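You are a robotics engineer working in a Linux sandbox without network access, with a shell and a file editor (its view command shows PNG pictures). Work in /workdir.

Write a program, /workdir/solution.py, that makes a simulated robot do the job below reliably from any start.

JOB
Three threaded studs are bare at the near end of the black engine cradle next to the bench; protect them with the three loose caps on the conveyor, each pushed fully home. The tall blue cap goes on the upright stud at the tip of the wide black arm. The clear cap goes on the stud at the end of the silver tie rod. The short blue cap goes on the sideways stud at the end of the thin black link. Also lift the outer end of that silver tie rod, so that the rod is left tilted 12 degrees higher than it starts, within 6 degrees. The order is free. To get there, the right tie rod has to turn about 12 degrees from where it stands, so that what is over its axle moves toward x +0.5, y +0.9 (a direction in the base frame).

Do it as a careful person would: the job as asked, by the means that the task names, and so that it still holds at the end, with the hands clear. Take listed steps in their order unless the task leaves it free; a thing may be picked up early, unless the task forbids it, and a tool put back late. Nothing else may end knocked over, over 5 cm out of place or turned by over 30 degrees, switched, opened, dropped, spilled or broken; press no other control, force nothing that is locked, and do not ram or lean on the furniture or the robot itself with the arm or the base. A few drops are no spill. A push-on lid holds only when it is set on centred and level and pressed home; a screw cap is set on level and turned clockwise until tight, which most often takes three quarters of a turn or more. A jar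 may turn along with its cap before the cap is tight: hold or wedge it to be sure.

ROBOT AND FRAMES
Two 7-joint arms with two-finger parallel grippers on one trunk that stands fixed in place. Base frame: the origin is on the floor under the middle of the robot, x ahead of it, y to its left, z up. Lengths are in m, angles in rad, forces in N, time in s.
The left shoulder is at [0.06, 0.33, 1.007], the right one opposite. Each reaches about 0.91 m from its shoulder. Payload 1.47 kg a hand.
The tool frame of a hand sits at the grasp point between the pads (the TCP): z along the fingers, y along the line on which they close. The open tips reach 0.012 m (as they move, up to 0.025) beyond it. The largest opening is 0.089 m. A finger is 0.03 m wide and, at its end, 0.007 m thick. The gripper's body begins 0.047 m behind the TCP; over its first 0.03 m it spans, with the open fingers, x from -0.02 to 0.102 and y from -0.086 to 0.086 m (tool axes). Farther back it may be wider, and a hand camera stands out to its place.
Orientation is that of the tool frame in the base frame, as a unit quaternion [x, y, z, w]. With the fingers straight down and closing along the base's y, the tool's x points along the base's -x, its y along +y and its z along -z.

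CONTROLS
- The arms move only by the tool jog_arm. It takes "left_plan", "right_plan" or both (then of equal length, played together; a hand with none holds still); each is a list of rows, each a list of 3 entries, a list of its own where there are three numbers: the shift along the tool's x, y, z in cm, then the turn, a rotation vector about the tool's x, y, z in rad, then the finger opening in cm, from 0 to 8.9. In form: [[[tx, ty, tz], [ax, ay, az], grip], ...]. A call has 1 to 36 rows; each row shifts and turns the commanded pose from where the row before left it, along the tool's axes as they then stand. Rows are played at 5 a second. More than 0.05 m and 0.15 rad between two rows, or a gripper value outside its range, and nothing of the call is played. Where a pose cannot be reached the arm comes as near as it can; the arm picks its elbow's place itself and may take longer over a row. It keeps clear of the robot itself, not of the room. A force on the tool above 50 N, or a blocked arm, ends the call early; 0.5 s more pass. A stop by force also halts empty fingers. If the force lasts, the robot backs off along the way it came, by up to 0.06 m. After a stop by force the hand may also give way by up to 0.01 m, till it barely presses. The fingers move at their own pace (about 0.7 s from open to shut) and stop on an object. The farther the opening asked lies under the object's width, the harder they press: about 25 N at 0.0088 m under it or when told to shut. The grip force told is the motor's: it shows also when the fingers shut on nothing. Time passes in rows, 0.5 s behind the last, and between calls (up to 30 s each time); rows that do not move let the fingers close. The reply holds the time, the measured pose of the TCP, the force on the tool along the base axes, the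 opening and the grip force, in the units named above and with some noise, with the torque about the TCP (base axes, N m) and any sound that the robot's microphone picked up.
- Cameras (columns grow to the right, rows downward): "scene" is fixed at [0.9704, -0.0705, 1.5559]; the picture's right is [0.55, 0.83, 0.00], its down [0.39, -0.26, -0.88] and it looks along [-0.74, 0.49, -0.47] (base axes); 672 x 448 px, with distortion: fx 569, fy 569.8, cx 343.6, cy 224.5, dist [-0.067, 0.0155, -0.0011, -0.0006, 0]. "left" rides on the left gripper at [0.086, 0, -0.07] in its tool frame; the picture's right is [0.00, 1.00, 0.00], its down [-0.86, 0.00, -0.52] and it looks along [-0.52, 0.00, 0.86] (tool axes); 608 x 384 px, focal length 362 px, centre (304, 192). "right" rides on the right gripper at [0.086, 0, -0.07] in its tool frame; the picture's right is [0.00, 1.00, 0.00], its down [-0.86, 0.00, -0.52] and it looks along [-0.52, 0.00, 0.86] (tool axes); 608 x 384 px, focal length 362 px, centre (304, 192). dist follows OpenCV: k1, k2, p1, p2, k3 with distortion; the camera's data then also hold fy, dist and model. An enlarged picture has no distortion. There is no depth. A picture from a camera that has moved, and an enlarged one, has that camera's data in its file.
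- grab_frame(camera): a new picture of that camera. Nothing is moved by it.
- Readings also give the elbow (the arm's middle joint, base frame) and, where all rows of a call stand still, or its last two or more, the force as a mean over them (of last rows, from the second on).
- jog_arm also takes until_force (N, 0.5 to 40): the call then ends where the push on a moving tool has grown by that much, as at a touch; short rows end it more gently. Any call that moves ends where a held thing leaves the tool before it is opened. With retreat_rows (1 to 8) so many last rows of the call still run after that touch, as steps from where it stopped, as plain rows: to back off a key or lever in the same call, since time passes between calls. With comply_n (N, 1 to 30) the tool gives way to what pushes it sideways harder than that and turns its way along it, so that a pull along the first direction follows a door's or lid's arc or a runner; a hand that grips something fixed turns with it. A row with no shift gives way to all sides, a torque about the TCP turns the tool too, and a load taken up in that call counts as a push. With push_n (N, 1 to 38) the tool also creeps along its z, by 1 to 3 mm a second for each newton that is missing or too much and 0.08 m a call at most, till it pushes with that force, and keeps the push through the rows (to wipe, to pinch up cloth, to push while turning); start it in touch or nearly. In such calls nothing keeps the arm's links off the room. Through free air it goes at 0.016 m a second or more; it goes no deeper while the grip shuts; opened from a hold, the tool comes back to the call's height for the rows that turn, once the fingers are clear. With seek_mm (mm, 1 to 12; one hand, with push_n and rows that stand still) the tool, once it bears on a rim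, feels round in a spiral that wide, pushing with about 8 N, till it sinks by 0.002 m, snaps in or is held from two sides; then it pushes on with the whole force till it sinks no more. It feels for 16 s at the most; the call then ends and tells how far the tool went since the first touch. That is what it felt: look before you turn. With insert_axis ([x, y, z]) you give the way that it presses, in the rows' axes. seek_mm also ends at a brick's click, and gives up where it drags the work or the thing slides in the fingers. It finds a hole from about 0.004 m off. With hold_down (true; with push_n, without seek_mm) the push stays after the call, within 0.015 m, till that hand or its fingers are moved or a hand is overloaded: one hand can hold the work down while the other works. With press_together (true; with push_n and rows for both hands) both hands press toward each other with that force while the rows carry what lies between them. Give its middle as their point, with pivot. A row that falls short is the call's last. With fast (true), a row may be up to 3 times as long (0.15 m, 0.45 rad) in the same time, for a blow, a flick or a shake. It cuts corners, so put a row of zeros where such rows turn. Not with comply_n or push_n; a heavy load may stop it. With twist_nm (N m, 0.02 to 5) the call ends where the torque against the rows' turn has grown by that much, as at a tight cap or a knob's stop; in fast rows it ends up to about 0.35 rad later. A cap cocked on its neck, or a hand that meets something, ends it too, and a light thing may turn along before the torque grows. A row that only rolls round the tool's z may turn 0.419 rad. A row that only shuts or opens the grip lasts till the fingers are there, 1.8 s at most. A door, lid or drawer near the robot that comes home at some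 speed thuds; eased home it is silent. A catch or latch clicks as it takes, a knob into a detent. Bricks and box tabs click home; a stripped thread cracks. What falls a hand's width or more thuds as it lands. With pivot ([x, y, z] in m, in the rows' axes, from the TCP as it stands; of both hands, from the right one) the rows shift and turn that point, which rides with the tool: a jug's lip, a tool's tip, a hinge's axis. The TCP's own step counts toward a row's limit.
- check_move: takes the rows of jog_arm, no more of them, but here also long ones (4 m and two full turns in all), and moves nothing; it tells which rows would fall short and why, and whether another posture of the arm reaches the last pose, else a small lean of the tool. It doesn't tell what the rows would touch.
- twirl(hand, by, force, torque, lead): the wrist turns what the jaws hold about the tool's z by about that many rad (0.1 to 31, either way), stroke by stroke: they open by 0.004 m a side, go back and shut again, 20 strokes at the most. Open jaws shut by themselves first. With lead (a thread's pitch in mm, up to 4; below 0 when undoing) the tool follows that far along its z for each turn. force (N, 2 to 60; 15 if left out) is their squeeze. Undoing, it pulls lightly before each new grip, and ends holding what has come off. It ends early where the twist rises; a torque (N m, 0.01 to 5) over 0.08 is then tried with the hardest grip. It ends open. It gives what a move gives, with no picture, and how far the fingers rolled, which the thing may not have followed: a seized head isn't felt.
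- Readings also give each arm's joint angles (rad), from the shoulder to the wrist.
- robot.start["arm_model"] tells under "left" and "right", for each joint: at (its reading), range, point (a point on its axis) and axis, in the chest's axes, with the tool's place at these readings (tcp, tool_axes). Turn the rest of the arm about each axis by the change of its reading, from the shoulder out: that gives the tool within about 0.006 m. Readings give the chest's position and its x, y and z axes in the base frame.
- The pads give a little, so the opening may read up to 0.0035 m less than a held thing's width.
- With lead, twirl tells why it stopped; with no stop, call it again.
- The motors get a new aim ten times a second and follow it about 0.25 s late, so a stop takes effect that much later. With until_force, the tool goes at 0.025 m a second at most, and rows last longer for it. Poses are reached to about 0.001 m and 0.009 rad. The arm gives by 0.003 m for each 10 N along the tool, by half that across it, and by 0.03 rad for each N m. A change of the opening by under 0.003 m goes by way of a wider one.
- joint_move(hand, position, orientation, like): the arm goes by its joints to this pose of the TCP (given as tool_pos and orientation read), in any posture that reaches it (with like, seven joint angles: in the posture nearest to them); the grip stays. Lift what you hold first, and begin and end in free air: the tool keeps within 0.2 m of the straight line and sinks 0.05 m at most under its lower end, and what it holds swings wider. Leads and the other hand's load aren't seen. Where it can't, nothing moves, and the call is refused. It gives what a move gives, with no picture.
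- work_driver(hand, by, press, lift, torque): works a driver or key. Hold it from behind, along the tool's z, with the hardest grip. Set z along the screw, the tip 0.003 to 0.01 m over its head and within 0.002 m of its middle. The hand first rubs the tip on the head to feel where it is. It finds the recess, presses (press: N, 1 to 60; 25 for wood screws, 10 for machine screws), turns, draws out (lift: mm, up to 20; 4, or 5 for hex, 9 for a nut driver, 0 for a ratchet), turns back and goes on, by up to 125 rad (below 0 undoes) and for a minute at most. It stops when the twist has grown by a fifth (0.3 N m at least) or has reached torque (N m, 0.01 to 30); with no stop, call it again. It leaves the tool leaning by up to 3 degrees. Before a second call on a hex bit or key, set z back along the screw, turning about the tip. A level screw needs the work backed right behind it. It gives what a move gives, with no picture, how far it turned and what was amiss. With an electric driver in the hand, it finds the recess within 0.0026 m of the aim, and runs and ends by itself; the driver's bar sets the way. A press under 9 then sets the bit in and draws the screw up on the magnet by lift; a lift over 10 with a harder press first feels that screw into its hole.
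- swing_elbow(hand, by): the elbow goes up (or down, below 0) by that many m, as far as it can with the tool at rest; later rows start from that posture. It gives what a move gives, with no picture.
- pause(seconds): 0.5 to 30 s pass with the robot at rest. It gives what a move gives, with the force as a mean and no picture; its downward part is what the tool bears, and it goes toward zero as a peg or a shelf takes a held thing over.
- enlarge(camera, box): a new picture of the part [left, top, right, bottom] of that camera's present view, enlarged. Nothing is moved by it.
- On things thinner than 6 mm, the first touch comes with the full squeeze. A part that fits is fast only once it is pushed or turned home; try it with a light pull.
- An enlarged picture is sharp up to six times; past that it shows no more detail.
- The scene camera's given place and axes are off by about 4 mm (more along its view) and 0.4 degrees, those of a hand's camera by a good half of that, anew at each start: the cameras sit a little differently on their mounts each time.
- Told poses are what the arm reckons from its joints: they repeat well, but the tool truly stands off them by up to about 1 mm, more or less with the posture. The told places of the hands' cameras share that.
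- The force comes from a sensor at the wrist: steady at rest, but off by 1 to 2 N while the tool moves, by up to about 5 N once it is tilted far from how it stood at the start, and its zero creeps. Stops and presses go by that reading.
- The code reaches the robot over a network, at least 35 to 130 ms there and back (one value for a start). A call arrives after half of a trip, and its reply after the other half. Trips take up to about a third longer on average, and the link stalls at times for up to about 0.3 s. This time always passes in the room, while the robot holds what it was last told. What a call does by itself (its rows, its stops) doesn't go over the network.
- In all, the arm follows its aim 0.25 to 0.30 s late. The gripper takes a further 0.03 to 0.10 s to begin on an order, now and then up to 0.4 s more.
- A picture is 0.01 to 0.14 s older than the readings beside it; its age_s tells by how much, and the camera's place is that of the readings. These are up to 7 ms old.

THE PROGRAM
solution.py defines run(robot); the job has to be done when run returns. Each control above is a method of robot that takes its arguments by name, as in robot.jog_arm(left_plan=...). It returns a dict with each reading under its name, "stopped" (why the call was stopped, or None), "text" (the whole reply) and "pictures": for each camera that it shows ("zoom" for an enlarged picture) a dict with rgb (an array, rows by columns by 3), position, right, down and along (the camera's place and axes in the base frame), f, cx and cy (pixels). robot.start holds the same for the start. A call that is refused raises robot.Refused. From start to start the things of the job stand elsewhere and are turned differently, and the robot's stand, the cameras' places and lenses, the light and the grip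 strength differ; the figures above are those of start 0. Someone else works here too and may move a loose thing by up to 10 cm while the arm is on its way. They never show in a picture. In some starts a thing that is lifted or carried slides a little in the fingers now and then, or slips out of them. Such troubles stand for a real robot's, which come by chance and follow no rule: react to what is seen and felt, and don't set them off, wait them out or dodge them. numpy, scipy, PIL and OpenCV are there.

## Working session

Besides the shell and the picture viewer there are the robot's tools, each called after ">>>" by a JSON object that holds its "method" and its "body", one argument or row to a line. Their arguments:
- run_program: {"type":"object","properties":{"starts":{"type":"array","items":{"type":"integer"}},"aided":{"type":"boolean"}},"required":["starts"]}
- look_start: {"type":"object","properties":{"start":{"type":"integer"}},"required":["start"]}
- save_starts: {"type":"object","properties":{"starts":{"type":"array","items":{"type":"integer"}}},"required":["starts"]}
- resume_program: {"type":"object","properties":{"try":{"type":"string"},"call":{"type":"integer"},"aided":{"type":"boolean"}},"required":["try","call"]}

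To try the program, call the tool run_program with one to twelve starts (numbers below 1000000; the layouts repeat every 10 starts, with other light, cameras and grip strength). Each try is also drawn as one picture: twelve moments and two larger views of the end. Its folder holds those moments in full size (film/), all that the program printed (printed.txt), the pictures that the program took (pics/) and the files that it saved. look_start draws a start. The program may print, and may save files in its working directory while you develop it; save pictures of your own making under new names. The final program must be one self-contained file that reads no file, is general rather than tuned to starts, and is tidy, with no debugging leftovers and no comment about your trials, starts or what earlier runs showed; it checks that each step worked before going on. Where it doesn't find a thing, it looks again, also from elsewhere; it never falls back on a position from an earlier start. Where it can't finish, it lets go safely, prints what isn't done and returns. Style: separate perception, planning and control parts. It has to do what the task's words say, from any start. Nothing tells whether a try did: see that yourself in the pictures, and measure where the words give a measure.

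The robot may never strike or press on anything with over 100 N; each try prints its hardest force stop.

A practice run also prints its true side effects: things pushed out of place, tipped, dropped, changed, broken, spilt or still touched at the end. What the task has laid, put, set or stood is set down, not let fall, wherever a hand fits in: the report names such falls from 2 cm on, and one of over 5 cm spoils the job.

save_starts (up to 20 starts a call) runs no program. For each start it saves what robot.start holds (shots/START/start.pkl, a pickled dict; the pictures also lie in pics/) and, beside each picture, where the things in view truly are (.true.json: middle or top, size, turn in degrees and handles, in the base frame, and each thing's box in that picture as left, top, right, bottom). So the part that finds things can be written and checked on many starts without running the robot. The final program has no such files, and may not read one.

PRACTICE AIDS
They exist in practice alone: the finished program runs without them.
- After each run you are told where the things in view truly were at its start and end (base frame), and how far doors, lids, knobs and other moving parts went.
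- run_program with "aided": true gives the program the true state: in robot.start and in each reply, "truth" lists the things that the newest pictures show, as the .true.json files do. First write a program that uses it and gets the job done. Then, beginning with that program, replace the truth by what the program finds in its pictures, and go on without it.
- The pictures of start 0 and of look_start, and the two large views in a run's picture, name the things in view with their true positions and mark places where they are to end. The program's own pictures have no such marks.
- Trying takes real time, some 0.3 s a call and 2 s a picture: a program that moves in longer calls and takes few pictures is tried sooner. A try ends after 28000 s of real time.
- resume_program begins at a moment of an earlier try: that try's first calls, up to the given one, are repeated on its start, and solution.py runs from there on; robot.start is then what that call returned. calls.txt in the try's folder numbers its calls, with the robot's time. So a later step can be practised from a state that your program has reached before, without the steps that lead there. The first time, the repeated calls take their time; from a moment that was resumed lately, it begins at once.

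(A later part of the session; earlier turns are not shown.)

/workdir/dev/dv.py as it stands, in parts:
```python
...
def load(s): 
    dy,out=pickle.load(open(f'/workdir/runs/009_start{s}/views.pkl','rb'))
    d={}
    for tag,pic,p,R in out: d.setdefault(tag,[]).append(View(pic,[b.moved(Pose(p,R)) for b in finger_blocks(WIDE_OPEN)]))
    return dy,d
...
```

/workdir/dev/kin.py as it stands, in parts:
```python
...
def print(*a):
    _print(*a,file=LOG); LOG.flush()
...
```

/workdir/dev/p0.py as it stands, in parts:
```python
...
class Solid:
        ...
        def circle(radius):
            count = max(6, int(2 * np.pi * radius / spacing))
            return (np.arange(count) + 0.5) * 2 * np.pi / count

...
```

>>> {"method": "run_program", "body": {
  "starts": [0,1,2,4,5,6,8,9,10,11,12,13],
  "aided": true
}}

```text
start 0: the program ran to its end; ended at 270 s after 173 calls; force stops 0; side effects: none; picture: runs/014_start0/film.png
truly, at the start (base frame, m): right ball joint stud middle [0.575, 0.533, 1.043], turned to -0.0 degrees (shut -180.0, open 180.0); right tie rod stud middle [0.411, 0.598, 0.954], turned to 0.0 degrees (shut -180.0, open 180.0); right link stud middle [0.278, 0.683, 0.989], turned to 0.0 degrees (shut -180.0, open 180.0); right tie rod middle [0.443, 0.674, 0.98], turned to -0.1 degrees (shut 0.0, open 20.0)
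truly, at the end (base frame, m): right tie rod stud middle [0.401, 0.581, 1.0], turned to -0.0 degrees (shut -180.0, open 180.0); right link stud middle [0.278, 0.683, 0.989], turned to 0.0 degrees (shut -180.0, open 180.0); right tie rod middle [0.435, 0.659, 1.009], turned to 11.5 degrees (shut 0.0, open 20.0); tie rod cap middle [0.398, 0.567, 1.019], turned -23.0 degrees; ball joint cap middle [0.575, 0.533, 1.066], turned -90.0 degrees
truly, parts that move: right ball joint stud turns from -180 (shut) to 180 (open) degrees: -0 at the start, -0 to -0 on the way, 0 at the end; right tie rod stud turns from -180 (shut) to 180 (open) degrees: 0 at the start, 0 to 0 on the way, -0 at the end; right link stud turns from -180 (shut) to 180 (open) degrees: 0 at the start, 0 to 0 on the way, 0 at the end; right tie rod turns from 0 (shut) to 20 (open) degrees: -0.1 at the start, -0.2 to 12.6 on the way, 11.5 at the end; right stabiliser link turns from 0 (shut) to 70 (open) degrees: -0 at the start, -0 to -0 on the way, -0 at the end; right control arm turns from 0 (shut) to 14 (open) degrees: -0.1 at the start, -0.1 to -0.1 on the way, -0.1 at the end
done: three caps are home, and the tie rod is 11.7 degrees higher

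start 1: the program ran to its end; ended at 267 s after 174 calls; force stops 0; side effects: none; picture: runs/014_start1/film.png
truly, at the start (base frame, m): right ball joint stud middle [0.575, 0.533, 1.043], turned to -0.0 degrees (shut -180.0, open 180.0); right tie rod stud middle [0.411, 0.598, 0.954], turned to 0.0 degrees (shut -180.0, open 180.0); right link stud middle [0.278, 0.683, 0.989], turned to 0.0 degrees (shut -180.0, open 180.0); right tie rod middle [0.443, 0.674, 0.98], turned to -0.1 degrees (shut 0.0, open 20.0); right stabiliser link middle [0.398, 0.704, 1.046], turned to -0.0 degrees (shut 0.0, open 70.0); right control arm middle [0.564, 0.725, 1.018], turned to -0.1 degrees (shut 0.0, open 14.0)
truly, at the end (base frame, m): right tie rod stud middle [0.401, 0.581, 1.001], turned to -0.0 degrees (shut -180.0, open 180.0); right link stud middle [0.278, 0.683, 0.989], turned to -0.0 degrees (shut -180.0, open 180.0); right tie rod middle [0.435, 0.659, 1.009], turned to 11.6 degrees (shut 0.0, open 20.0); tie rod cap middle [0.398, 0.567, 1.02], turned -22.0 degrees; ball joint cap middle [0.575, 0.533, 1.066], turned -90.0 degrees
truly, parts that move: right ball joint stud turns from -180 (shut) to 180 (open) degrees: -0 at the start, -0 to -0 on the way, 0 at the end; right tie rod stud turns from -180 (shut) to 180 (open) degrees: 0 at the start, 0 to 0 on the way, -0 at the end; right link stud turns from -180 (shut) to 180 (open) degrees: 0 at the start, 0 to 0 on the way, -0 at the end; right tie rod turns from 0 (shut) to 20 (open) degrees: -0.1 at the start, -0.2 to 12.6 on the way, 11.6 at the end; right stabiliser link turns from 0 (shut) to 70 (open) degrees: -0 at the start, -0 to -0 on the way, -0 at the end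; right control arm turns from 0 (shut) to 14 (open) degrees: -0.1 at the start, -0.1 to -0.1 on the way, -0.1 at the end
done: three caps are home, and the tie rod is 11.9 degrees higher

start 2: the program ran to its end; ended at 270 s after 174 calls; force stops 0; side effects: none; picture: runs/014_start2/film.png
truly, at the start (base frame, m): right ball joint stud middle [0.575, 0.533, 1.043], turned to -0.0 degrees (shut -180.0, open 180.0); right tie rod stud middle [0.411, 0.598, 0.954], turned to 0.0 degrees (shut -180.0, open 180.0); right link stud middle [0.278, 0.683, 0.989], turned to 0.0 degrees (shut -180.0, open 180.0); right tie rod middle [0.443, 0.674, 0.98], turned to -0.1 degrees (shut 0.0, open 20.0); sheet clip lever middle [-0.003, 0.674, 1.341], turned to -0.0 degrees (shut 0.0, open 20.0); right stabiliser link middle [0.398, 0.704, 1.046], turned to -0.0 degrees (shut 0.0, open 70.0); right control arm middle [0.564, 0.725, 1.018], turned to -0.1 degrees (shut 0.0, open 14.0)
truly, at the end (base frame, m): right tie rod stud middle [0.401, 0.58, 1.002], turned to 0.0 degrees (shut -180.0, open 180.0); right link stud middle [0.278, 0.683, 0.989], turned to -0.0 degrees (shut -180.0, open 180.0); right tie rod middle [0.434, 0.659, 1.01], turned to 11.9 degrees (shut 0.0, open 20.0); tie rod cap middle [0.397, 0.567, 1.021], turned -13.0 degrees; ball joint cap middle [0.575, 0.533, 1.066], turned -67.0 degrees
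truly, parts that move: right ball joint stud turns from -180 (shut) to 180 (open) degrees: -0 at the start, -0 to -0 on the way, -0 at the end; right tie rod stud turns from -180 (shut) to 180 (open) degrees: 0 at the start, 0 to 0 on the way, 0 at the end; right link stud turns from -180 (shut) to 180 (open) degrees: 0 at the start, 0 to 0 on the way, -0 at the end; right tie rod turns from 0 (shut) to 20 (open) degrees: -0.1 at the start, -0.2 to 12.7 on the way, 11.9 at the end; sheet clip lever turns from 0 (shut) to 20 (open) degrees: -0 at the start, -0 to -0 on the way, -0 at the end; right stabiliser link turns from 0 (shut) to 70 (open) degrees: -0 at the start, -0 to -0 on the way, -0 at the end; right control arm turns from 0 (shut) to 14 (open) degrees: -0.1 at the start, -0.1 to -0.1 on the way, -0.1 at the end
done: three caps are home, and the tie rod is 12.4 degrees higher

start 4: the program ran to its end; ended at 272 s after 175 calls; force stops 0; side effects: none; picture: runs/014_start4/film.png
truly, at the start (base frame, m): right ball joint stud middle [0.575, 0.533, 1.043], turned to -0.0 degrees (shut -180.0, open 180.0); right tie rod stud middle [0.411, 0.598, 0.954], turned to 0.0 degrees (shut -180.0, open 180.0); right link stud middle [0.278, 0.683, 0.989], turned to 0.0 degrees (shut -180.0, open 180.0); right tie rod middle [0.443, 0.674, 0.98], turned to -0.1 degrees (shut 0.0, open 20.0); sheet clip lever middle [-0.003, 0.674, 1.341], turned to -0.0 degrees (shut 0.0, open 20.0); right stabiliser link middle [0.398, 0.704, 1.046], turned to -0.0 degrees (shut 0.0, open 70.0); right control arm middle [0.564, 0.725, 1.018], turned to -0.1 degrees (shut 0.0, open 14.0)
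truly, at the end (base frame, m): right tie rod stud middle [0.401, 0.58, 1.001], turned to -0.0 degrees (shut -180.0, open 180.0); right link stud middle [0.278, 0.683, 0.989], turned to -0.0 degrees (shut -180.0, open 180.0); right tie rod middle [0.435, 0.659, 1.009], turned to 11.7 degrees (shut 0.0, open 20.0); tie rod cap middle [0.398, 0.567, 1.02], turned -22.0 degrees; ball joint cap middle [0.575, 0.533, 1.066], turned -90.0 degrees
truly, parts that move: right ball joint stud turns from -180 (shut) to 180 (open) degrees: -0 at the start, -0 to -0 on the way, 0 at the end; right tie rod stud turns from -180 (shut) to 180 (open) degrees: 0 at the start, 0 to 0 on the way, -0 at the end; right link stud turns from -180 (shut) to 180 (open) degrees: 0 at the start, 0 to 0 on the way, -0 at the end; right tie rod turns from 0 (shut) to 20 (open) degrees: -0.1 at the start, -0.3 to 12.6 on the way, 11.7 at the end; sheet clip lever turns from 0 (shut) to 20 (open) degrees: -0 at the start, -0 to -0 on the way, -0 at the end; right stabiliser link turns from 0 (shut) to 70 (open) degrees: -0 at the start, -0 to -0 on the way, -0 at the end; right control arm turns from 0 (shut) to 14 (open) degrees: -0.1 at the start, -0.1 to -0.1 on the way, -0.1 at the end
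done: three caps are home, and the tie rod is 12.0 degrees higher

start 5: the program ran to its end; ended at 255 s after 167 calls; force stops 0; side effects: none; picture: runs/014_start5/film.png
truly, at the start (base frame, m): right ball joint stud middle [0.575, 0.533, 1.043], turned to -0.0 degrees (shut -180.0, open 180.0); right tie rod stud middle [0.411, 0.598, 0.954], turned to 0.0 degrees (shut -180.0, open 180.0); right link stud middle [0.278, 0.683, 0.989], turned to 0.0 degrees (shut -180.0, open 180.0); right tie rod middle [0.443, 0.674, 0.98], turned to -0.1 degrees (shut 0.0, open 20.0); sheet clip lever middle [-0.003, 0.674, 1.341], turned to -0.0 degrees (shut 0.0, open 20.0); right stabiliser link middle [0.398, 0.704, 1.046], turned to -0.0 degrees (shut 0.0, open 70.0); right control arm middle [0.564, 0.725, 1.018], turned to -0.1 degrees (shut 0.0, open 14.0)
truly, at the end (base frame, m): right tie rod stud middle [0.401, 0.58, 1.002], turned to -0.0 degrees (shut -180.0, open 180.0); right link stud middle [0.278, 0.683, 0.989], turned to -0.0 degrees (shut -180.0, open 180.0); right tie rod middle [0.435, 0.658, 1.01], turned to 12.1 degrees (shut 0.0, open 20.0); tie rod cap middle [0.398, 0.567, 1.022], turned -22.0 degrees; ball joint cap middle [0.575, 0.533, 1.066], turned -90.0 degrees
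truly, parts that move: right ball joint stud turns from -180 (shut) to 180 (open) degrees: -0 at the start, -0 to -0 on the way, 0 at the end; right tie rod stud turns from -180 (shut) to 180 (open) degrees: 0 at the start, 0 to 0 on the way, -0 at the end; right link stud turns from -180 (shut) to 180 (open) degrees: 0 at the start, 0 to 0 on the way, -0 at the end; right tie rod turns from 0 (shut) to 20 (open) degrees: -0.1 at the start, -0.2 to 13 on the way, 12.1 at the end; sheet clip lever turns from 0 (shut) to 20 (open) degrees: -0 at the start, -0 to -0 on the way, -0 at the end; right stabiliser link turns from 0 (shut) to 70 (open) degrees: -0 at the start, -0 to -0 on the way, -0 at the end; right control arm turns from 0 (shut) to 14 (open) degrees: -0.1 at the start, -0.1 to -0.1 on the way, -0.1 at the end
done: three caps are home, and the tie rod is 12.4 degrees higher

start 6: the program ran to its end; ended at 262 s after 169 calls; force stops 0; side effects: none; picture: runs/014_start6/film.png
truly, at the start (base frame, m): right ball joint stud middle [0.575, 0.483, 1.043], turned to -0.0 degrees (shut -180.0, open 180.0); right tie rod stud middle [0.411, 0.548, 0.954], turned to 0.0 degrees (shut -180.0, open 180.0); right link stud middle [0.278, 0.633, 0.989], turned to 0.0 degrees (shut -180.0, open 180.0); right tie rod middle [0.443, 0.624, 0.98], turned to -0.1 degrees (shut 0.0, open 20.0); right stabiliser link middle [0.398, 0.654, 1.046], turned to -0.0 degrees (shut 0.0, open 70.0); right control arm middle [0.564, 0.675, 1.018], turned to -0.1 degrees (shut 0.0, open 14.0)
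truly, at the end (base frame, m): right tie rod stud middle [0.401, 0.53, 1.003], turned to -0.0 degrees (shut -180.0, open 180.0); right link stud middle [0.278, 0.633, 0.989], turned to 0.0 degrees (shut -180.0, open 180.0); right tie rod middle [0.434, 0.608, 1.011], turned to 12.1 degrees (shut 0.0, open 20.0); tie rod cap middle [0.397, 0.517, 1.022], turned -23.0 degrees; ball joint cap middle [0.575, 0.483, 1.066], turned -90.0 degrees
truly, parts that move: right ball joint stud turns from -180 (shut) to 180 (open) degrees: -0 at the start, -0 to -0 on the way, -0 at the end; right tie rod stud turns from -180 (shut) to 180 (open) degrees: 0 at the start, 0 to 0 on the way, -0 at the end; right link stud turns from -180 (shut) to 180 (open) degrees: 0 at the start, 0 to 0 on the way, 0 at the end; right tie rod turns from 0 (shut) to 20 (open) degrees: -0.1 at the start, -0.2 to 13 on the way, 12.1 at the end; right stabiliser link turns from 0 (shut) to 70 (open) degrees: -0 at the start, -0 to -0 on the way, -0 at the end; right control arm turns from 0 (shut) to 14 (open) degrees: -0.1 at the start, -0.1 to -0.1 on the way, -0.1 at the end
done: three caps are home, and the tie rod is 12.4 degrees higher

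start 8: the program ran to its end; ended at 253 s after 171 calls; force stops 0; side effects: none; picture: runs/014_start8/film.png
truly, at the start (base frame, m): right ball joint stud middle [0.575, 0.533, 1.043], turned to -0.0 degrees (shut -180.0, open 180.0); right tie rod stud middle [0.411, 0.598, 0.954], turned to 0.0 degrees (shut -180.0, open 180.0); right link stud middle [0.278, 0.683, 0.989], turned to 0.0 degrees (shut -180.0, open 180.0); right tie rod middle [0.443, 0.674, 0.98], turned to -0.1 degrees (shut 0.0, open 20.0)
truly, at the end (base frame, m): right tie rod stud middle [0.4, 0.58, 1.002], turned to -0.0 degrees (shut -180.0, open 180.0); right link stud middle [0.278, 0.683, 0.989], turned to -0.0 degrees (shut -180.0, open 180.0); right tie rod middle [0.434, 0.659, 1.01], turned to 12.0 degrees (shut 0.0, open 20.0); tie rod cap middle [0.397, 0.567, 1.022], turned -22.0 degrees; ball joint cap middle [0.575, 0.533, 1.066], turned -90.0 degrees
truly, parts that move: right ball joint stud turns from -180 (shut) to 180 (open) degrees: -0 at the start, -0 to -0 on the way, 0 at the end; right tie rod stud turns from -180 (shut) to 180 (open) degrees: 0 at the start, 0 to 0 on the way, -0 at the end; right link stud turns from -180 (shut) to 180 (open) degrees: 0 at the start, 0 to 0 on the way, -0 at the end; right tie rod turns from 0 (shut) to 20 (open) degrees: -0.1 at the start, -0.2 to 12.8 on the way, 12 at the end; right stabiliser link turns from 0 (shut) to 70 (open) degrees: -0 at the start, -0 to -0 on the way, -0 at the end; sheet clip lever turns from 0 (shut) to 20 (open) degrees: -0 at the start, -0 to -0 on the way, -0 at the end; right control arm turns from 0 (shut) to 14 (open) degrees: -0.1 at the start, -0.1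 to -0.1 on the way, -0.1 at the end
done: three caps are home, and the tie rod is 12.4 degrees higher

start 9: the program ran to its end; ended at 284 s after 181 calls; force stops 0; side effects: none; picture: runs/014_start9/film.png
truly, at the start (base frame, m): right ball joint stud middle [0.575, 0.533, 1.043], turned to -0.0 degrees (shut -180.0, open 180.0); right tie rod stud middle [0.411, 0.598, 0.954], turned to 0.0 degrees (shut -180.0, open 180.0); right link stud middle [0.278, 0.683, 0.989], turned to 0.0 degrees (shut -180.0, open 180.0); right tie rod middle [0.443, 0.674, 0.98], turned to -0.1 degrees (shut 0.0, open 20.0); sheet clip lever middle [-0.003, 0.674, 1.341], turned to -0.0 degrees (shut 0.0, open 20.0); right stabiliser link middle [0.398, 0.704, 1.046], turned to -0.0 degrees (shut 0.0, open 70.0); right control arm middle [0.564, 0.725, 1.018], turned to -0.1 degrees (shut 0.0, open 14.0)
truly, at the end (base frame, m): right tie rod stud middle [0.401, 0.58, 1.001], turned to -0.0 degrees (shut -180.0, open 180.0); right link stud middle [0.278, 0.683, 0.989], turned to -0.0 degrees (shut -180.0, open 180.0); right tie rod middle [0.435, 0.659, 1.009], turned to 11.7 degrees (shut 0.0, open 20.0); tie rod cap middle [0.398, 0.567, 1.02], turned -28.0 degrees; ball joint cap middle [0.575, 0.533, 1.066], turned -102.0 degrees
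truly, parts that move: right ball joint stud turns from -180 (shut) to 180 (open) degrees: -0 at the start, -0 to -0 on the way, -0 at the end; right tie rod stud turns from -180 (shut) to 180 (open) degrees: 0 at the start, 0 to 0 on the way, -0 at the end; right link stud turns from -180 (shut) to 180 (open) degrees: 0 at the start, 0 to 0 on the way, -0 at the end; right tie rod turns from 0 (shut) to 20 (open) degrees: -0.1 at the start, -0.3 to 12.7 on the way, 11.7 at the end; sheet clip lever turns from 0 (shut) to 20 (open) degrees: -0 at the start, -0 to -0 on the way, -0 at the end; right stabiliser link turns from 0 (shut) to 70 (open) degrees: -0 at the start, -0 to -0 on the way, -0 at the end; right control arm turns from 0 (shut) to 14 (open) degrees: -0.1 at the start, -0.1 to -0.1 on the way, -0.1 at the end
done: three caps are home, and the tie rod is 12.0 degrees higher

start 10: the program ran to its end; ended at 280 s after 175 calls; force stops 0; side effects: none; picture: runs/014_start10/film.png
truly, at the start (base frame, m): right ball joint stud middle [0.575, 0.533, 1.043], turned to -0.0 degrees (shut -180.0, open 180.0); right tie rod stud middle [0.411, 0.598, 0.954], turned to 0.0 degrees (shut -180.0, open 180.0); right link stud middle [0.278, 0.683, 0.989], turned to 0.0 degrees (shut -180.0, open 180.0); right tie rod middle [0.443, 0.674, 0.98], turned to -0.1 degrees (shut 0.0, open 20.0); right stabiliser link middle [0.398, 0.704, 1.046], turned to -0.0 degrees (shut 0.0, open 70.0)
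truly, at the end (base frame, m): right tie rod stud middle [0.402, 0.58, 1.001], turned to -0.0 degrees (shut -180.0, open 180.0); right link stud middle [0.278, 0.683, 0.989], turned to -0.0 degrees (shut -180.0, open 180.0); right tie rod middle [0.435, 0.659, 1.01], turned to 11.8 degrees (shut 0.0, open 20.0); tie rod cap middle [0.398, 0.567, 1.02], turned -16.0 degrees; ball joint cap middle [0.575, 0.533, 1.066], turned -68.0 degrees
truly, parts that move: right ball joint stud turns from -180 (shut) to 180 (open) degrees: -0 at the start, -0 to -0 on the way, 0 at the end; right tie rod stud turns from -180 (shut) to 180 (open) degrees: 0 at the start, 0 to 0 on the way, -0 at the end; right link stud turns from -180 (shut) to 180 (open) degrees: 0 at the start, 0 to 0 on the way, -0 at the end; right tie rod turns from 0 (shut) to 20 (open) degrees: -0.1 at the start, -0.2 to 12.8 on the way, 11.8 at the end; right stabiliser link turns from 0 (shut) to 70 (open) degrees: -0 at the start, -0 to -0 on the way, -0 at the end; right control arm turns from 0 (shut) to 14 (open) degrees: -0.1 at the start, -0.1 to -0.1 on the way, -0.1 at the end
done: three caps are home, and the tie rod is 12.1 degrees higher

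start 11: the program ran to its end; ended at 278 s after 179 calls; force stops 0; side effects: none; picture: runs/014_start11/film.png
truly, at the start (base frame, m): right ball joint stud middle [0.575, 0.533, 1.043], turned to -0.0 degrees (shut -180.0, open 180.0); right tie rod stud middle [0.411, 0.598, 0.954], turned to 0.0 degrees (shut -180.0, open 180.0); right link stud middle [0.278, 0.683, 0.989], turned to 0.0 degrees (shut -180.0, open 180.0); right tie rod middle [0.443, 0.674, 0.98], turned to -0.1 degrees (shut 0.0, open 20.0); right stabiliser link middle [0.398, 0.704, 1.046], turned to -0.0 degrees (shut 0.0, open 70.0); right control arm middle [0.564, 0.725, 1.018], turned to -0.1 degrees (shut 0.0, open 14.0)
truly, at the end (base frame, m): right tie rod stud middle [0.402, 0.58, 1.001], turned to -0.0 degrees (shut -180.0, open 180.0); right link stud middle [0.278, 0.683, 0.989], turned to -0.0 degrees (shut -180.0, open 180.0); right tie rod middle [0.435, 0.658, 1.01], turned to 11.8 degrees (shut 0.0, open 20.0); tie rod cap middle [0.399, 0.567, 1.021], turned -22.0 degrees; ball joint cap middle [0.575, 0.533, 1.066], turned -90.0 degrees
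truly, parts that move: right ball joint stud turns from -180 (shut) to 180 (open) degrees: -0 at the start, -0 to -0 on the way, 0 at the end; right tie rod stud turns from -180 (shut) to 180 (open) degrees: 0 at the start, 0 to 0 on the way, -0 at the end; right link stud turns from -180 (shut) to 180 (open) degrees: 0 at the start, 0 to 0 on the way, -0 at the end; right tie rod turns from 0 (shut) to 20 (open) degrees: -0.1 at the start, -0.3 to 12.8 on the way, 11.8 at the end; right stabiliser link turns from 0 (shut) to 70 (open) degrees: -0 at the start, -0 to -0 on the way, -0 at the end; right control arm turns from 0 (shut) to 14 (open) degrees: -0.1 at the start, -0.1 to -0.1 on the way, -0.1 at the end; sheet clip lever turns from 0 (shut) to 20 (open) degrees: -0 at the start, -0 to -0 on the way, -0 at the end
done: three caps are home, and the tie rod is 12.1 degrees higher

start 12: the program ran to its end; ended at 262 s after 169 calls; force stops 0; side effects: none; picture: runs/014_start12/film.png
truly, at the start (base frame, m): right ball joint stud middle [0.575, 0.533, 1.043], turned to -0.0 degrees (shut -180.0, open 180.0); right tie rod stud middle [0.411, 0.598, 0.954], turned to 0.0 degrees (shut -180.0, open 180.0); right link stud middle [0.278, 0.683, 0.989], turned to 0.0 degrees (shut -180.0, open 180.0); right tie rod middle [0.443, 0.674, 0.98], turned to -0.1 degrees (shut 0.0, open 20.0); right stabiliser link middle [0.398, 0.704, 1.046], turned to -0.0 degrees (shut 0.0, open 70.0)
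truly, at the end (base frame, m): right tie rod stud middle [0.401, 0.58, 1.003], turned to -0.0 degrees (shut -180.0, open 180.0); right link stud middle [0.278, 0.683, 0.989], turned to 0.0 degrees (shut -180.0, open 180.0); right tie rod middle [0.435, 0.658, 1.011], turned to 12.1 degrees (shut 0.0, open 20.0); tie rod cap middle [0.398, 0.566, 1.022], turned -22.0 degrees; ball joint cap middle [0.575, 0.533, 1.066], turned -90.0 degrees
truly, parts that move: right ball joint stud turns from -180 (shut) to 180 (open) degrees: -0 at the start, -0 to -0 on the way, -0 at the end; right tie rod stud turns from -180 (shut) to 180 (open) degrees: 0 at the start, 0 to 0 on the way, -0 at the end; right link stud turns from -180 (shut) to 180 (open) degrees: 0 at the start, 0 to 0 on the way, 0 at the end; right tie rod turns from 0 (shut) to 20 (open) degrees: -0.1 at the start, -0.3 to 13 on the way, 12.1 at the end; right stabiliser link turns from 0 (shut) to 70 (open) degrees: -0 at the start, -0 to -0 on the way, -0 at the end; right control arm turns from 0 (shut) to 14 (open) degrees: -0.1 at the start, -0.1 to -0.1 on the way, -0.1 at the end
done: three caps are home, and the tie rod is 12.6 degrees higher

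start 13: the program ran to its end; ended at 343 s after 240 calls; force stops 0; side effects: none; picture: runs/014_start13/film.png
truly, at the start (base frame, m): right ball joint stud middle [0.575, 0.533, 1.043], turned to -0.0 degrees (shut -180.0, open 180.0); right tie rod stud middle [0.411, 0.598, 0.954], turned to 0.0 degrees (shut -180.0, open 180.0); right link stud middle [0.278, 0.683, 0.989], turned to 0.0 degrees (shut -180.0, open 180.0); right tie rod middle [0.443, 0.674, 0.98], turned to -0.1 degrees (shut 0.0, open 20.0); right stabiliser link middle [0.398, 0.704, 1.046], turned to -0.0 degrees (shut 0.0, open 70.0); right control arm middle [0.564, 0.725, 1.018], turned to -0.1 degrees (shut 0.0, open 14.0)
truly, at the end (base frame, m): right tie rod stud middle [0.403, 0.582, 0.994], turned to 0.0 degrees (shut -180.0, open 180.0); right link stud middle [0.278, 0.683, 0.989], turned to -0.0 degrees (shut -180.0, open 180.0); right tie rod middle [0.436, 0.66, 1.005], turned to 10.0 degrees (shut 0.0, open 20.0); ball joint cap middle [0.575, 0.533, 1.066], turned -97.0 degrees; tie rod cap middle [0.399, 0.569, 1.013], turned -28.0 degrees
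truly, parts that move: right ball joint stud turns from -180 (shut) to 180 (open) degrees: -0 at the start, -0 to -0 on the way, -0 at the end; right tie rod stud turns from -180 (shut) to 180 (open) degrees: 0 at the start, 0 to 0 on the way, 0 at the end; right link stud turns from -180 (shut) to 180 (open) degrees: 0 at the start, 0 to 0 on the way, -0 at the end; right tie rod turns from 0 (shut) to 20 (open) degrees: -0.1 at the start, -0.2 to 12.7 on the way, 10 at the end; right stabiliser link turns from 0 (shut) to 70 (open) degrees: -0 at the start, -0 to -0 on the way, -0 at the end; right control arm turns from 0 (shut) to 14 (open) degrees: -0.1 at the start, -0.1 to -0.1 on the way, -0.1 at the end
done: three caps are home, and the tie rod is 10.3 degrees higher
```

```bash
cd /workdir; cat > dev/stat.py <<'E'
import sys,re,numpy as np
for d in sys.argv[1:]:
    L=open(d+'/log.txt').read().splitlines()
    last={}
    for l in L:
        for m in re.finditer(r'\b([stb])\[([-\d.,]+)\](\d+)',l): last[m[1]]=m[2]+'/'+m[3]
    sup={}
    for l in L:
        if l.startswith('SEE'):
            n=l.split()[1]; s=eval(re.search(r'sup (\[.*?\])',l)[1])
            if not s: continue
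            v=min(s) if n=='measure_cradle' else max(s)
            k=n.replace('measure_','m').replace('locate_','l').replace('_cap','')[:7]
            sup[k]=min(sup.get(k,9),v)
    held=[]
    for l in L:
        m=re.match(r'SEE measure_held_cap (\w+).*?\[(.*?)\] \[(.*?)\]',l)
        if m:
            a=np.array(m[3].split(),float); held.append(m[1][0]+str(round(np.degrees(np.arctan2(a[0],-a[2])-(0.87 if m[1]=='short' else 0)))))
    ev=[l[8:60] for l in L if l.startswith('SETBACK')]+[w for l in L for w in ('thud','pop') if w in l]+[l[4:40] for l in L if l.startswith('SEE') and ' None ' in l]
    print(d[5:],'snaps',sum('snap' in l and not l.startswith('SET') for l in L),last.get('s',''),' '.join(f'{k}{v:.2f}'.replace('0.','.') for k,v in sup.items()),' '.join(held),ev or '')
E
mv dev/stat.py dev/st.py; python dev/st.py runs/014_*; sed -n '/JOB line_up clear/,/SETBACK/p' runs/014_start13/log.txt | cut -c1-170 | head -24
```

```text
014_start0 snaps 3 0.277,0.672,0.987/99 lcradle.54 mcradle.78 lstandi.67 confirm.84 mheld.69 mrod.75 lcap_on.74 t-1 t-1 c1 c-1 c0 s0 s1 
014_start1 snaps 3 0.277,0.672,0.987/99 lcradle.63 mcradle.78 lstandi.67 confirm.88 mheld.79 mrod.75 lcap_on.73 t0 t-1 c0 c0 s0 s1 s1 
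014_start10 snaps 3 0.278,0.672,0.987/99 lcradle.56 mcradle.79 lstandi.71 confirm.87 mheld.84 mrod.76 lcap_on.76 t0 t1 t0 c0 c0 s0 s0 
014_start11 snaps 3 0.278,0.672,0.987/99 lcradle.71 mcradle.79 lstandi.70 confirm.85 mheld.82 mrod.79 lcap_on.77 t0 t-1 c0 c0 s0 s1 s1 
014_start12 snaps 3 0.278,0.672,0.987/99 lcradle.65 mcradle.76 lstandi.70 confirm.90 mheld.81 mrod.75 lcap_on.74 t0 t-1 c0 c0 s0 s1 
014_start13 snaps 3 0.278,0.672,0.987/99 lcradle.62 mcradle.76 lstandi.69 confirm.89 mheld.73 mrod.74 lcap_on.72 t0 t-1 c0 c0 s0 s-3 s-10 s-10 s-10 
014_start2 snaps 3 0.278,0.672,0.987/99 lcradle.65 mcradle.77 lstandi.70 confirm.88 mheld.76 mrod.77 lcap_on.75 t-1 t-2 t-2 c0 c-1 s0 s0 s0 
014_start4 snaps 3 0.278,0.672,0.987/99 lcradle.68 mcradle.79 lstandi.66 confirm.88 mheld.76 mrod.79 lcap_on.78 t0 t-1 c0 c0 s0 s1 s1 
014_start5 snaps 3 0.278,0.672,0.987/99 lcradle.60 mcradle.76 lstandi.66 confirm.87 mheld.83 mrod.75 lcap_on.72 t0 t0 c0 c0 s0 s1 
014_start6 snaps 3 0.278,0.622,0.987/99 lcradle.61 mcradle.76 lstandi.67 confirm.89 mheld.72 mrod.74 lcap_on.70 t0 t-1 c0 c0 s0 s1 s1 
014_start8 snaps 3 0.277,0.672,0.987/99 lcradle.68 mcradle.79 lstandi.67 confirm.88 mheld.84 mrod.77 lcap_on.77 t0 t0 c0 c0 s0 s1 
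014_start9 snaps 3 0.277,0.672,0.987/99 lcradle.64 mcradle.76 lstandi.71 confirm.88 mheld.75 mrod.77 lcap_on.75 t0 t0 t-1 c0 c0 s0 s1 
JOB line_up clear cap
  106 t171.5 enlarge 
SEE measure_held_cap clear cap [ 0.0001 -0.0001  0.0676] [ 0.002  0.001 -1.   ] sup [0.85, 0.85, 0.84, 0.73]  0.3s
  107 t174.1 jog_a8 [0.3271 0.3197 1.1967] F [-0.4  0.  -0.2] w 0.0227    12.6 t[0.328,0.32,1.166]0 b[0.575,0.533,1.066]0 s[0.327,0.42,0.799]0
  108 t175.8 joint0 [0.3858 0.5123 1.1964] F [ 0.  -0.7  0.2] w 0.0224 [-0.4 -0.6  0.1  2.1 -0.5  1.3  0.9]   12.6 t[0.39,0.529,1.172]34 b[0.575,0.533,1.066]0 s[0.327,0.4
  109 t177.0 jog_a3 [0.3854 0.5124 1.1042] F [-0.4 -0.3  0.2] w 0.0224    12.6 t[0.389,0.529,1.08]34 b[0.575,0.533,1.066]0 s[0.327,0.42,0.799]0
  110 t177.0 enlarge 
SEE measure_held_cap clear cap [0.0002 0.0005 0.0677] [ 0.006  0.001 -1.   ] sup [0.87, 0.87, 0.86, 0.87]  0.6s
  111 t178.4 jog_a1 [0.3853 0.5124 1.1043] F [-0.6 -0.4  0.4] w 0.0224    12.6 t[0.389,0.529,1.08]34 b[0.575,0.533,1.066]0 s[0.327,0.42,0.799]0
  112 t179.5 pause0 [0.3853 0.5124 1.1043] F [-0.6 -0.6  0. ] w 0.0224    12.6 t[0.389,0.529,1.08]34 b[0.575,0.533,1.066]0 s[0.327,0.42,0.799]0
  113 t182.1 jog_a10u [0.3912 0.5386 1.0647] F [-0.3 -0.4  0.7] w 0.0224    12.6 t[0.395,0.555,1.04]34 b[0.575,0.533,1.066]0 s[0.327,0.42,0.799]0
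  114 t183.1 pause0 [0.3913 0.5386 1.0649] F [-0.2 -0.7  0.4] w 0.0224    12.6 t[0.396,0.556,1.04]34 b[0.575,0.533,1.066]0 s[0.327,0.42,0.799]0
  115 t183.9 jog_a1 [0.3942 0.55   1.0463] F [ 0.6 -2.7 -0.7] w 0.0224  snap  12.1 t[0.398,0.567,1.022]35 b[0.575,0.533,1.066]0 s[0.327,0.42,0.799]0
  116 t184.9 pause0 [0.3941 0.55   1.0461] F [ 0.7 -3.3 -0.8] w 0.0224    12.0 t[0.398,0.567,1.022]35 b[0.575,0.533,1.066]0 s[0.327,0.42,0.799]0
JOB let_go
  117 t186.0 jog_a1 [0.3936 0.5505 1.0468] F [-0.8 -0.2  0.2] w 0.0497    12.0 t[0.398,0.567,1.021]35 b[0.575,0.533,1.066]0 s[0.327,0.42,0.799]0
  118 t187.2 jog_a3 [0.3874 0.5224 1.0882] F [-0.5 -0.3  0.4] w 0.0497    12.0 t[0.398,0.567,1.021]35 b[0.575,0.533,1.066]0 s[0.327,0.42,0.799]0
JOB attempt short blue cap
JOB cap_stud short blue cap
JOB pick short blue cap
  119 t188.4 jog_a3 [0.3872 0.5232 1.1965] F [-0.2 -0.3  0.5] w 0.0497    12.0 t[0.398,0.567,1.021]35 b[0.575,0.533,1.066]0 s[0.327,0.42,0.799]0
  120 t189.9 joint0 [0.3275 0.41   1.1969] F [-1.  -0.2  1.7] w 0.0497 [-0.3 -0.7  0.4  2.2 -0.6  1.7  1.6]   12.0 t[0.398,0.567,1.021]35 b[0.575,0.533,1.066]0 s[0.327,0.
  121 t192.1 jog_a8 [0.3271 0.4103 0.8905] F [-0.1 -0.8  0.2] w 0.0497    12.0 s[0.327,0.42,0.799]0 t[0.398,0.567,1.021]35 b[0.575,0.533,1.066]0
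  122 t192.1 enlarge 
```

```bash
cd /workdir; sed -n '/JOB line_up short/,/JOB inspect/p' runs/014_start13/log.txt | sed -e 's/stopped in row.*changed/STOP/; s/ [bt]\[[^]]*\][0-9]*//g' | grep -v "jog_a.*u .*STOP\|jog_a2 " | cut -c1-130 | head -80
```

```text
JOB line_up short blue cap
  128 t199.1 enlarge 
SEE measure_held_cap short blue cap [-0.0369  0.0012  0.0443] [ 0.765 -0.012 -0.644] sup [0.81, 0.81, 0.61, 0.64]  0.4s
  129 t201.7 jog_a8 [0.328  0.412  1.1964] F [-0.3 -0.6  0.5] w 0.0208    12.0 s[0.328,0.42,1.164]1
  130 t206.7 joint0 [0.2701 0.5699 1.1967] F [-0.7 -0.6  0.2] w 0.02 [-0.8 -1.   0.2  2.4 -0.5  1.1 -2.2]   12.0 s[0.273,0.603,1.1
  131 t208.5 jog_a6 [0.2702 0.5697 0.981 ] F [-0.3 -0.3  0.9] w 0.02    12.0 s[0.273,0.602,0.978]95
  132 t208.5 enlarge 
SEE measure_held_cap short blue cap [-0.0368 -0.0004  0.0429] [ 0.734  0.015 -0.679] sup [0.75, 0.63, 0.63, 0.76]  0.4s
  133 t209.7 jog_a1 [0.271  0.5703 0.9776] F [-0.7 -0.5  0.8] w 0.02    12.0 s[0.273,0.603,0.977]98
  134 t209.7 enlarge 
SEE measure_held_cap short blue cap [-0.0374 -0.0009  0.0509] [ 0.64   0.016 -0.769] sup [0.77, 0.66, 0.83, 0.76]  0.4s
  135 t210.9 jog_a1 [0.27   0.5644 0.9743] F [ 0.  -0.7  0.8] w 0.02    12.0 s[0.272,0.597,0.978]106
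  136 t211.9 pause0 [0.27   0.5643 0.9741] F [-0.4 -0.4  1. ] w 0.02    12.0 s[0.272,0.597,0.977]106
  138 t216.4 pause0 [0.2745 0.6212 0.9823] F [-0.9 -0.6  0.6] w 0.02    12.0 s[0.277,0.654,0.986]106
  141 t219.6 pause0 [0.2747 0.622  0.9817] F [-0.4 -1.1  0. ] w 0.02    11.9 s[0.277,0.655,0.985]106
  144 t222.8 pause0 [0.2746 0.6229 0.9813] F [-0.4 -1.1 -0.3] w 0.02    11.8 s[0.277,0.655,0.985]106
  147 t225.9 pause0 [0.2749 0.6239 0.9811] F [-1.4 -1.3 -1.1] w 0.02    11.7 s[0.277,0.656,0.984]106
  150 t229.1 pause0 [0.2742 0.6242 0.9807] F [-0.4 -1.3  1.6] w 0.02    11.6 s[0.276,0.657,0.984]106
  153 t232.2 pause0 [0.2743 0.6241 0.9806] F [ 0.1 -1.3  0.8] w 0.02    11.6 s[0.276,0.657,0.984]105
  156 t235.3 pause0 [0.2749 0.624  0.981 ] F [-0.2 -1.3  0.6] w 0.02    11.5 s[0.277,0.657,0.984]105
  158 t237.4 pause0 [0.2749 0.6245 0.9811] F [-1.2 -1.6  0.9] w 0.02    11.4 s[0.277,0.657,0.984]105
  161 t240.5 pause0 [0.2745 0.6241 0.9807] F [-0.6 -0.9  0.7] w 0.02    11.3 s[0.276,0.657,0.984]105
  163 t242.6 pause0 [0.2746 0.6245 0.9809] F [-0.5 -1.7  0.8] w 0.02    11.3 s[0.277,0.657,0.984]105
  164 t244.6 jog_a7 [0.2704 0.5639 0.9741] F [-0.2 -0.6  0.9] w 0.02    11.2 s[0.272,0.596,0.978]105
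JOB line_up short blue cap
  165 t244.6 enlarge 
SEE measure_held_cap short blue cap [-0.0367 -0.0013  0.0508] [ 0.637  0.018 -0.77 ] sup [0.75, 0.63, 0.59, 0.71]  0.4s
  166 t245.8 jog_a1 [0.2705 0.5641 0.9741] F [-0.3 -0.6  0.7] w 0.02    11.2 s[0.272,0.597,0.978]105
  167 t246.7 jog_a1 [0.2694 0.5645 0.9756] F [ 0.1 -1.1  0.8] w 0.02    11.2 s[0.271,0.597,0.979]106
  168 t247.4 jog_a1 [0.2697 0.5655 0.9731] F [-0.1 -1.   0.9] w 0.02    11.2 s[0.272,0.598,0.976]105
  169 t248.5 pause0 [0.2695 0.5656 0.9731] F [-0.2 -1.   0.8] w 0.02    11.2 s[0.271,0.598,0.976]105
  171 t253.0 pause0 [0.274  0.6234 0.9819] F [-0.6 -1.3 -0.8] w 0.02    11.2 s[0.276,0.656,0.985]105
  174 t256.2 pause0 [0.2737 0.6251 0.9812] F [ 0.1 -0.7 -1.3] w 0.02    11.1 s[0.276,0.658,0.984]105
  177 t259.4 pause0 [0.2735 0.6249 0.9808] F [ 0.1 -0.7  0.7] w 0.02    11.0 s[0.275,0.657,0.984]105
  179 t261.4 pause0 [0.2737 0.6257 0.981 ] F [ 0.1 -0.4  1.6] w 0.02    10.9 s[0.276,0.658,0.984]104
  182 t264.5 pause0 [0.2742 0.6247 0.9815] F [ 0.2 -0.9 -0.4] w 0.02    10.9 s[0.276,0.657,0.985]104
  185 t267.7 pause0 [0.2737 0.625  0.9813] F [-0.2 -0.5  0.9] w 0.02    10.8 s[0.276,0.658,0.984]104
  187 t269.8 pause0 [0.274  0.6262 0.9813] F [ 0.  -0.9  1. ] w 0.02    10.7 s[0.276,0.659,0.984]104
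  189 t271.8 pause0 [0.2741 0.627  0.9811] F [-0.3 -0.6  1.3] w 0.02    10.6 s[0.276,0.66,0.984]104
  192 t275.0 pause0 [0.2743 0.6273 0.9818] F [-0.1 -0.9 -0.7] w 0.02    10.6 s[0.276,0.66,0.985]103
  195 t278.2 pause0 [0.2742 0.6276 0.9816] F [-0.3 -0.7  1. ] w 0.02    10.5 s[0.276,0.66,0.984]103
  196 t280.2 jog_a7 [0.2691 0.565  0.9734] F [ 0.  -0.6  1. ] w 0.0192    10.5 s[0.271,0.597,0.977]103
JOB line_up short blue cap
  197 t280.2 enlarge 
SEE measure_held_cap short blue cap [-0.0382 -0.0008  0.05  ] [ 0.647  0.009 -0.762] sup [0.73, 0.64, 0.61, 0.64]  0.3s
  198 t281.4 jog_a1 [0.2689 0.5653 0.9727] F [-0.3 -0.7  0.3] w 0.0192    10.5 s[0.271,0.598,0.976]102
  199 t282.4 pause0 [0.2689 0.5653 0.9726] F [-0.4 -0.9  0.4] w 0.0192    10.5 s[0.271,0.598,0.976]102
  201 t287.5 pause0 [0.2746 0.6343 0.9832] F [ 1.8 -0.8  2.1] w 0.0192    10.4 s[0.277,0.667,0.986]99
  202 t288.4 jog_a1 [0.2745 0.6347 0.9832] F [ 2.  -3.   1.7] w 0.0192    10.4 s[0.277,0.667,0.986]99
  203 t289.4 pause0 [0.2747 0.6352 0.9832] F [ 2.2 -1.6  1.7] w 0.0192    10.3 s[0.277,0.668,0.986]99
  204 t290.2 jog_a1 [0.2747 0.6357 0.9833] F [ 2.5 -2.8  1.9] w 0.0192    10.3 s[0.277,0.668,0.986]99
  205 t291.2 pause0 [0.2746 0.636  0.9835] F [ 2.7 -1.9  2.1] w 0.0192    10.3 s[0.277,0.668,0.986]99
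  206 t292.2 jog_a1 [0.275  0.6365 0.9835] F [ 1.2 -2.1  1.9] w 0.0192    10.2 s[0.277,0.669,0.986]99
  207 t293.2 pause0 [0.2751 0.6369 0.9835] F [ 0.8 -0.9  1.3] w 0.0192    10.2 s[0.277,0.669,0.986]99
  208 t294.0 jog_a1 [0.2754 0.6383 0.984 ] F [ 0.8 -1.7  0.8] w 0.0192    10.1 s[0.278,0.671,0.986]99
  209 t295.1 pause0 [0.2755 0.6381 0.9841] F [ 0.2 -0.8  0.9] w 0.0192    10.1 s[0.278,0.671,0.986]99
  210 t295.9 jog_a1 [0.2757 0.6384 0.984 ] F [-1.1 -2.7  1.2] w 0.0192    10.1 s[0.278,0.671,0.986]99
  211 t296.9 pause0 [0.2752 0.6393 0.9843] F [-1.3 -2.   2.8] w 0.0192  snap  10.0 s[0.278,0.672,0.987]99
JOB let_go
  212 t298.1 jog_a1 [0.2757 0.6404 0.9845] F [-0.5 -0.1  1.2] w 0.0505    10.0 s[0.278,0.672,0.987]99
  213 t299.3 jog_a3 [0.2725 0.5976 1.0105] F [-0.3 -0.3  0.9] w 0.0505    10.0 s[0.278,0.672,0.987]99
JOB inspect
```

```bash
cd /workdir; cat dev/dv.py; ls runs/014_start13/pics | grep zoom.png | tr '\n' ' '; cat > dev/ov.py <<'E'
import sys,pickle,cv2,glob,numpy as np,os,re
# ov.py run name-filter cap-filter : draws the recorded fits over the pictures
d,nf,cf=sys.argv[1:4]; sel=slice(*[int(x) if x else None for x in (sys.argv[4] if len(sys.argv)>4 else ':').split(':')])
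R=pickle.load(open(d+'/fits.pkl','rb'))
pics=sorted(p for p in glob.glob(d+'/pics/*.png') if not os.path.basename(p).startswith('000'))
ns=[int(l.split()[0]) for l in open(d+'/log.txt') if re.match(r'\s+\d+ t\S+ (enlarge|grab_frame)',l)]
m=dict(zip(ns,pics)); out=[]
for name,cap,n,px,sup,_ in [r for r in R if nf in r[0] and cf in r[1]][sel]:
    im=cv2.imread(m[n]); s=608/im.shape[1]; im=cv2.resize(im,None,fx=s,fy=s)
    for x,y in px*s: cv2.circle(im,(int(round(x)),int(round(y))),1,(0,0,255),-1)
    cv2.putText(im,f'{n} {os.path.basename(m[n])} {sup:.2f}',(4,14),0,.5,(0,255,255)); out.append(cv2.resize(im,(608,384)))
while len(out)%2: out.append(out[0]*0)
cv2.imwrite('/tmp/m.png',np.vstack([np.hstack(out[i:i+2]) for i in range(0,len(out),2)]))
E
python dev/ov.py runs/014_start13 held short :4
```

```text
import pickle,sys,glob,time,json
def load(s): 
    dy,out=pickle.load(open(f'/workdir/runs/009_start{s}/views.pkl','rb'))
    d={}
    for tag,pic,p,R in out: d.setdefault(tag,[]).append(View(pic,[b.moved(Pose(p,R)) for b in finger_blocks(WIDE_OPEN)]))
    return dy,d
def draw(view,cam,solids,spacing=1.5*MM,col=(0,0,255),img=None,masks=()):
    if img is None: img=np.ascontiguousarray((np.clip(view.rgb,0,1)**0.7*255).astype(np.uint8)[...,::-1])
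    c=cam.pose(view); P,T=joint_outline(solids,c.p,spacing,masks)
    for u,v in view.project(c,P)[0]:
        if 0<=u<img.shape[1]-1 and 0<=v<img.shape[0]-1: cv2.circle(img,(int(u*16),int(v*16)),12,col,-1,cv2.LINE_AA,4)
    return img
def crop(img,view,cam,P,w=300,h=300):
    u,v=view.project(cam.pose(view),P)[0]; l=int(np.clip(u-w/2,0,img.shape[1]-w)); t=int(np.clip(v-h/2,0,img.shape[0]-h)); return img[t:t+h,l:l+w]
def tile(ims,cols,path='/workdir/pics/a.png',sc=1):
    ims=list(ims)
    while len(ims)%cols: ims.append(ims[0]*0)
    m=np.vstack([np.hstack(ims[i:i+cols]) for i in range(0,len(ims),cols)])
    if sc!=1: m=cv2.resize(m,None,fx=sc,fy=sc,interpolation=cv2.INTER_AREA)
    cv2.imwrite(path,m)
np.set_printoptions(precision=4,suppress=True,linewidth=170)
010_zoom.png 015_zoom.png 020_zoom.png 025_zoom.png 029_zoom.png 035_zoom.png 040_zoom.png 045_zoom.png 061_zoom.png 068_zoom.png 073_zoom.png 087_zoom.png 092_zoom.png 112_zoom.png 117_zoom.png 122_zoom.png 129_zoom.png 134_zoom.png 147_zoom.png 154_zoom.png 159_zoom.png 161_zoom.png 195_zoom.png 229_zoom.png 252_zoom.png 256_zoom.png 260_zoom.png 265_zoom.png 269_zoom.png 273_zoom.png 
```

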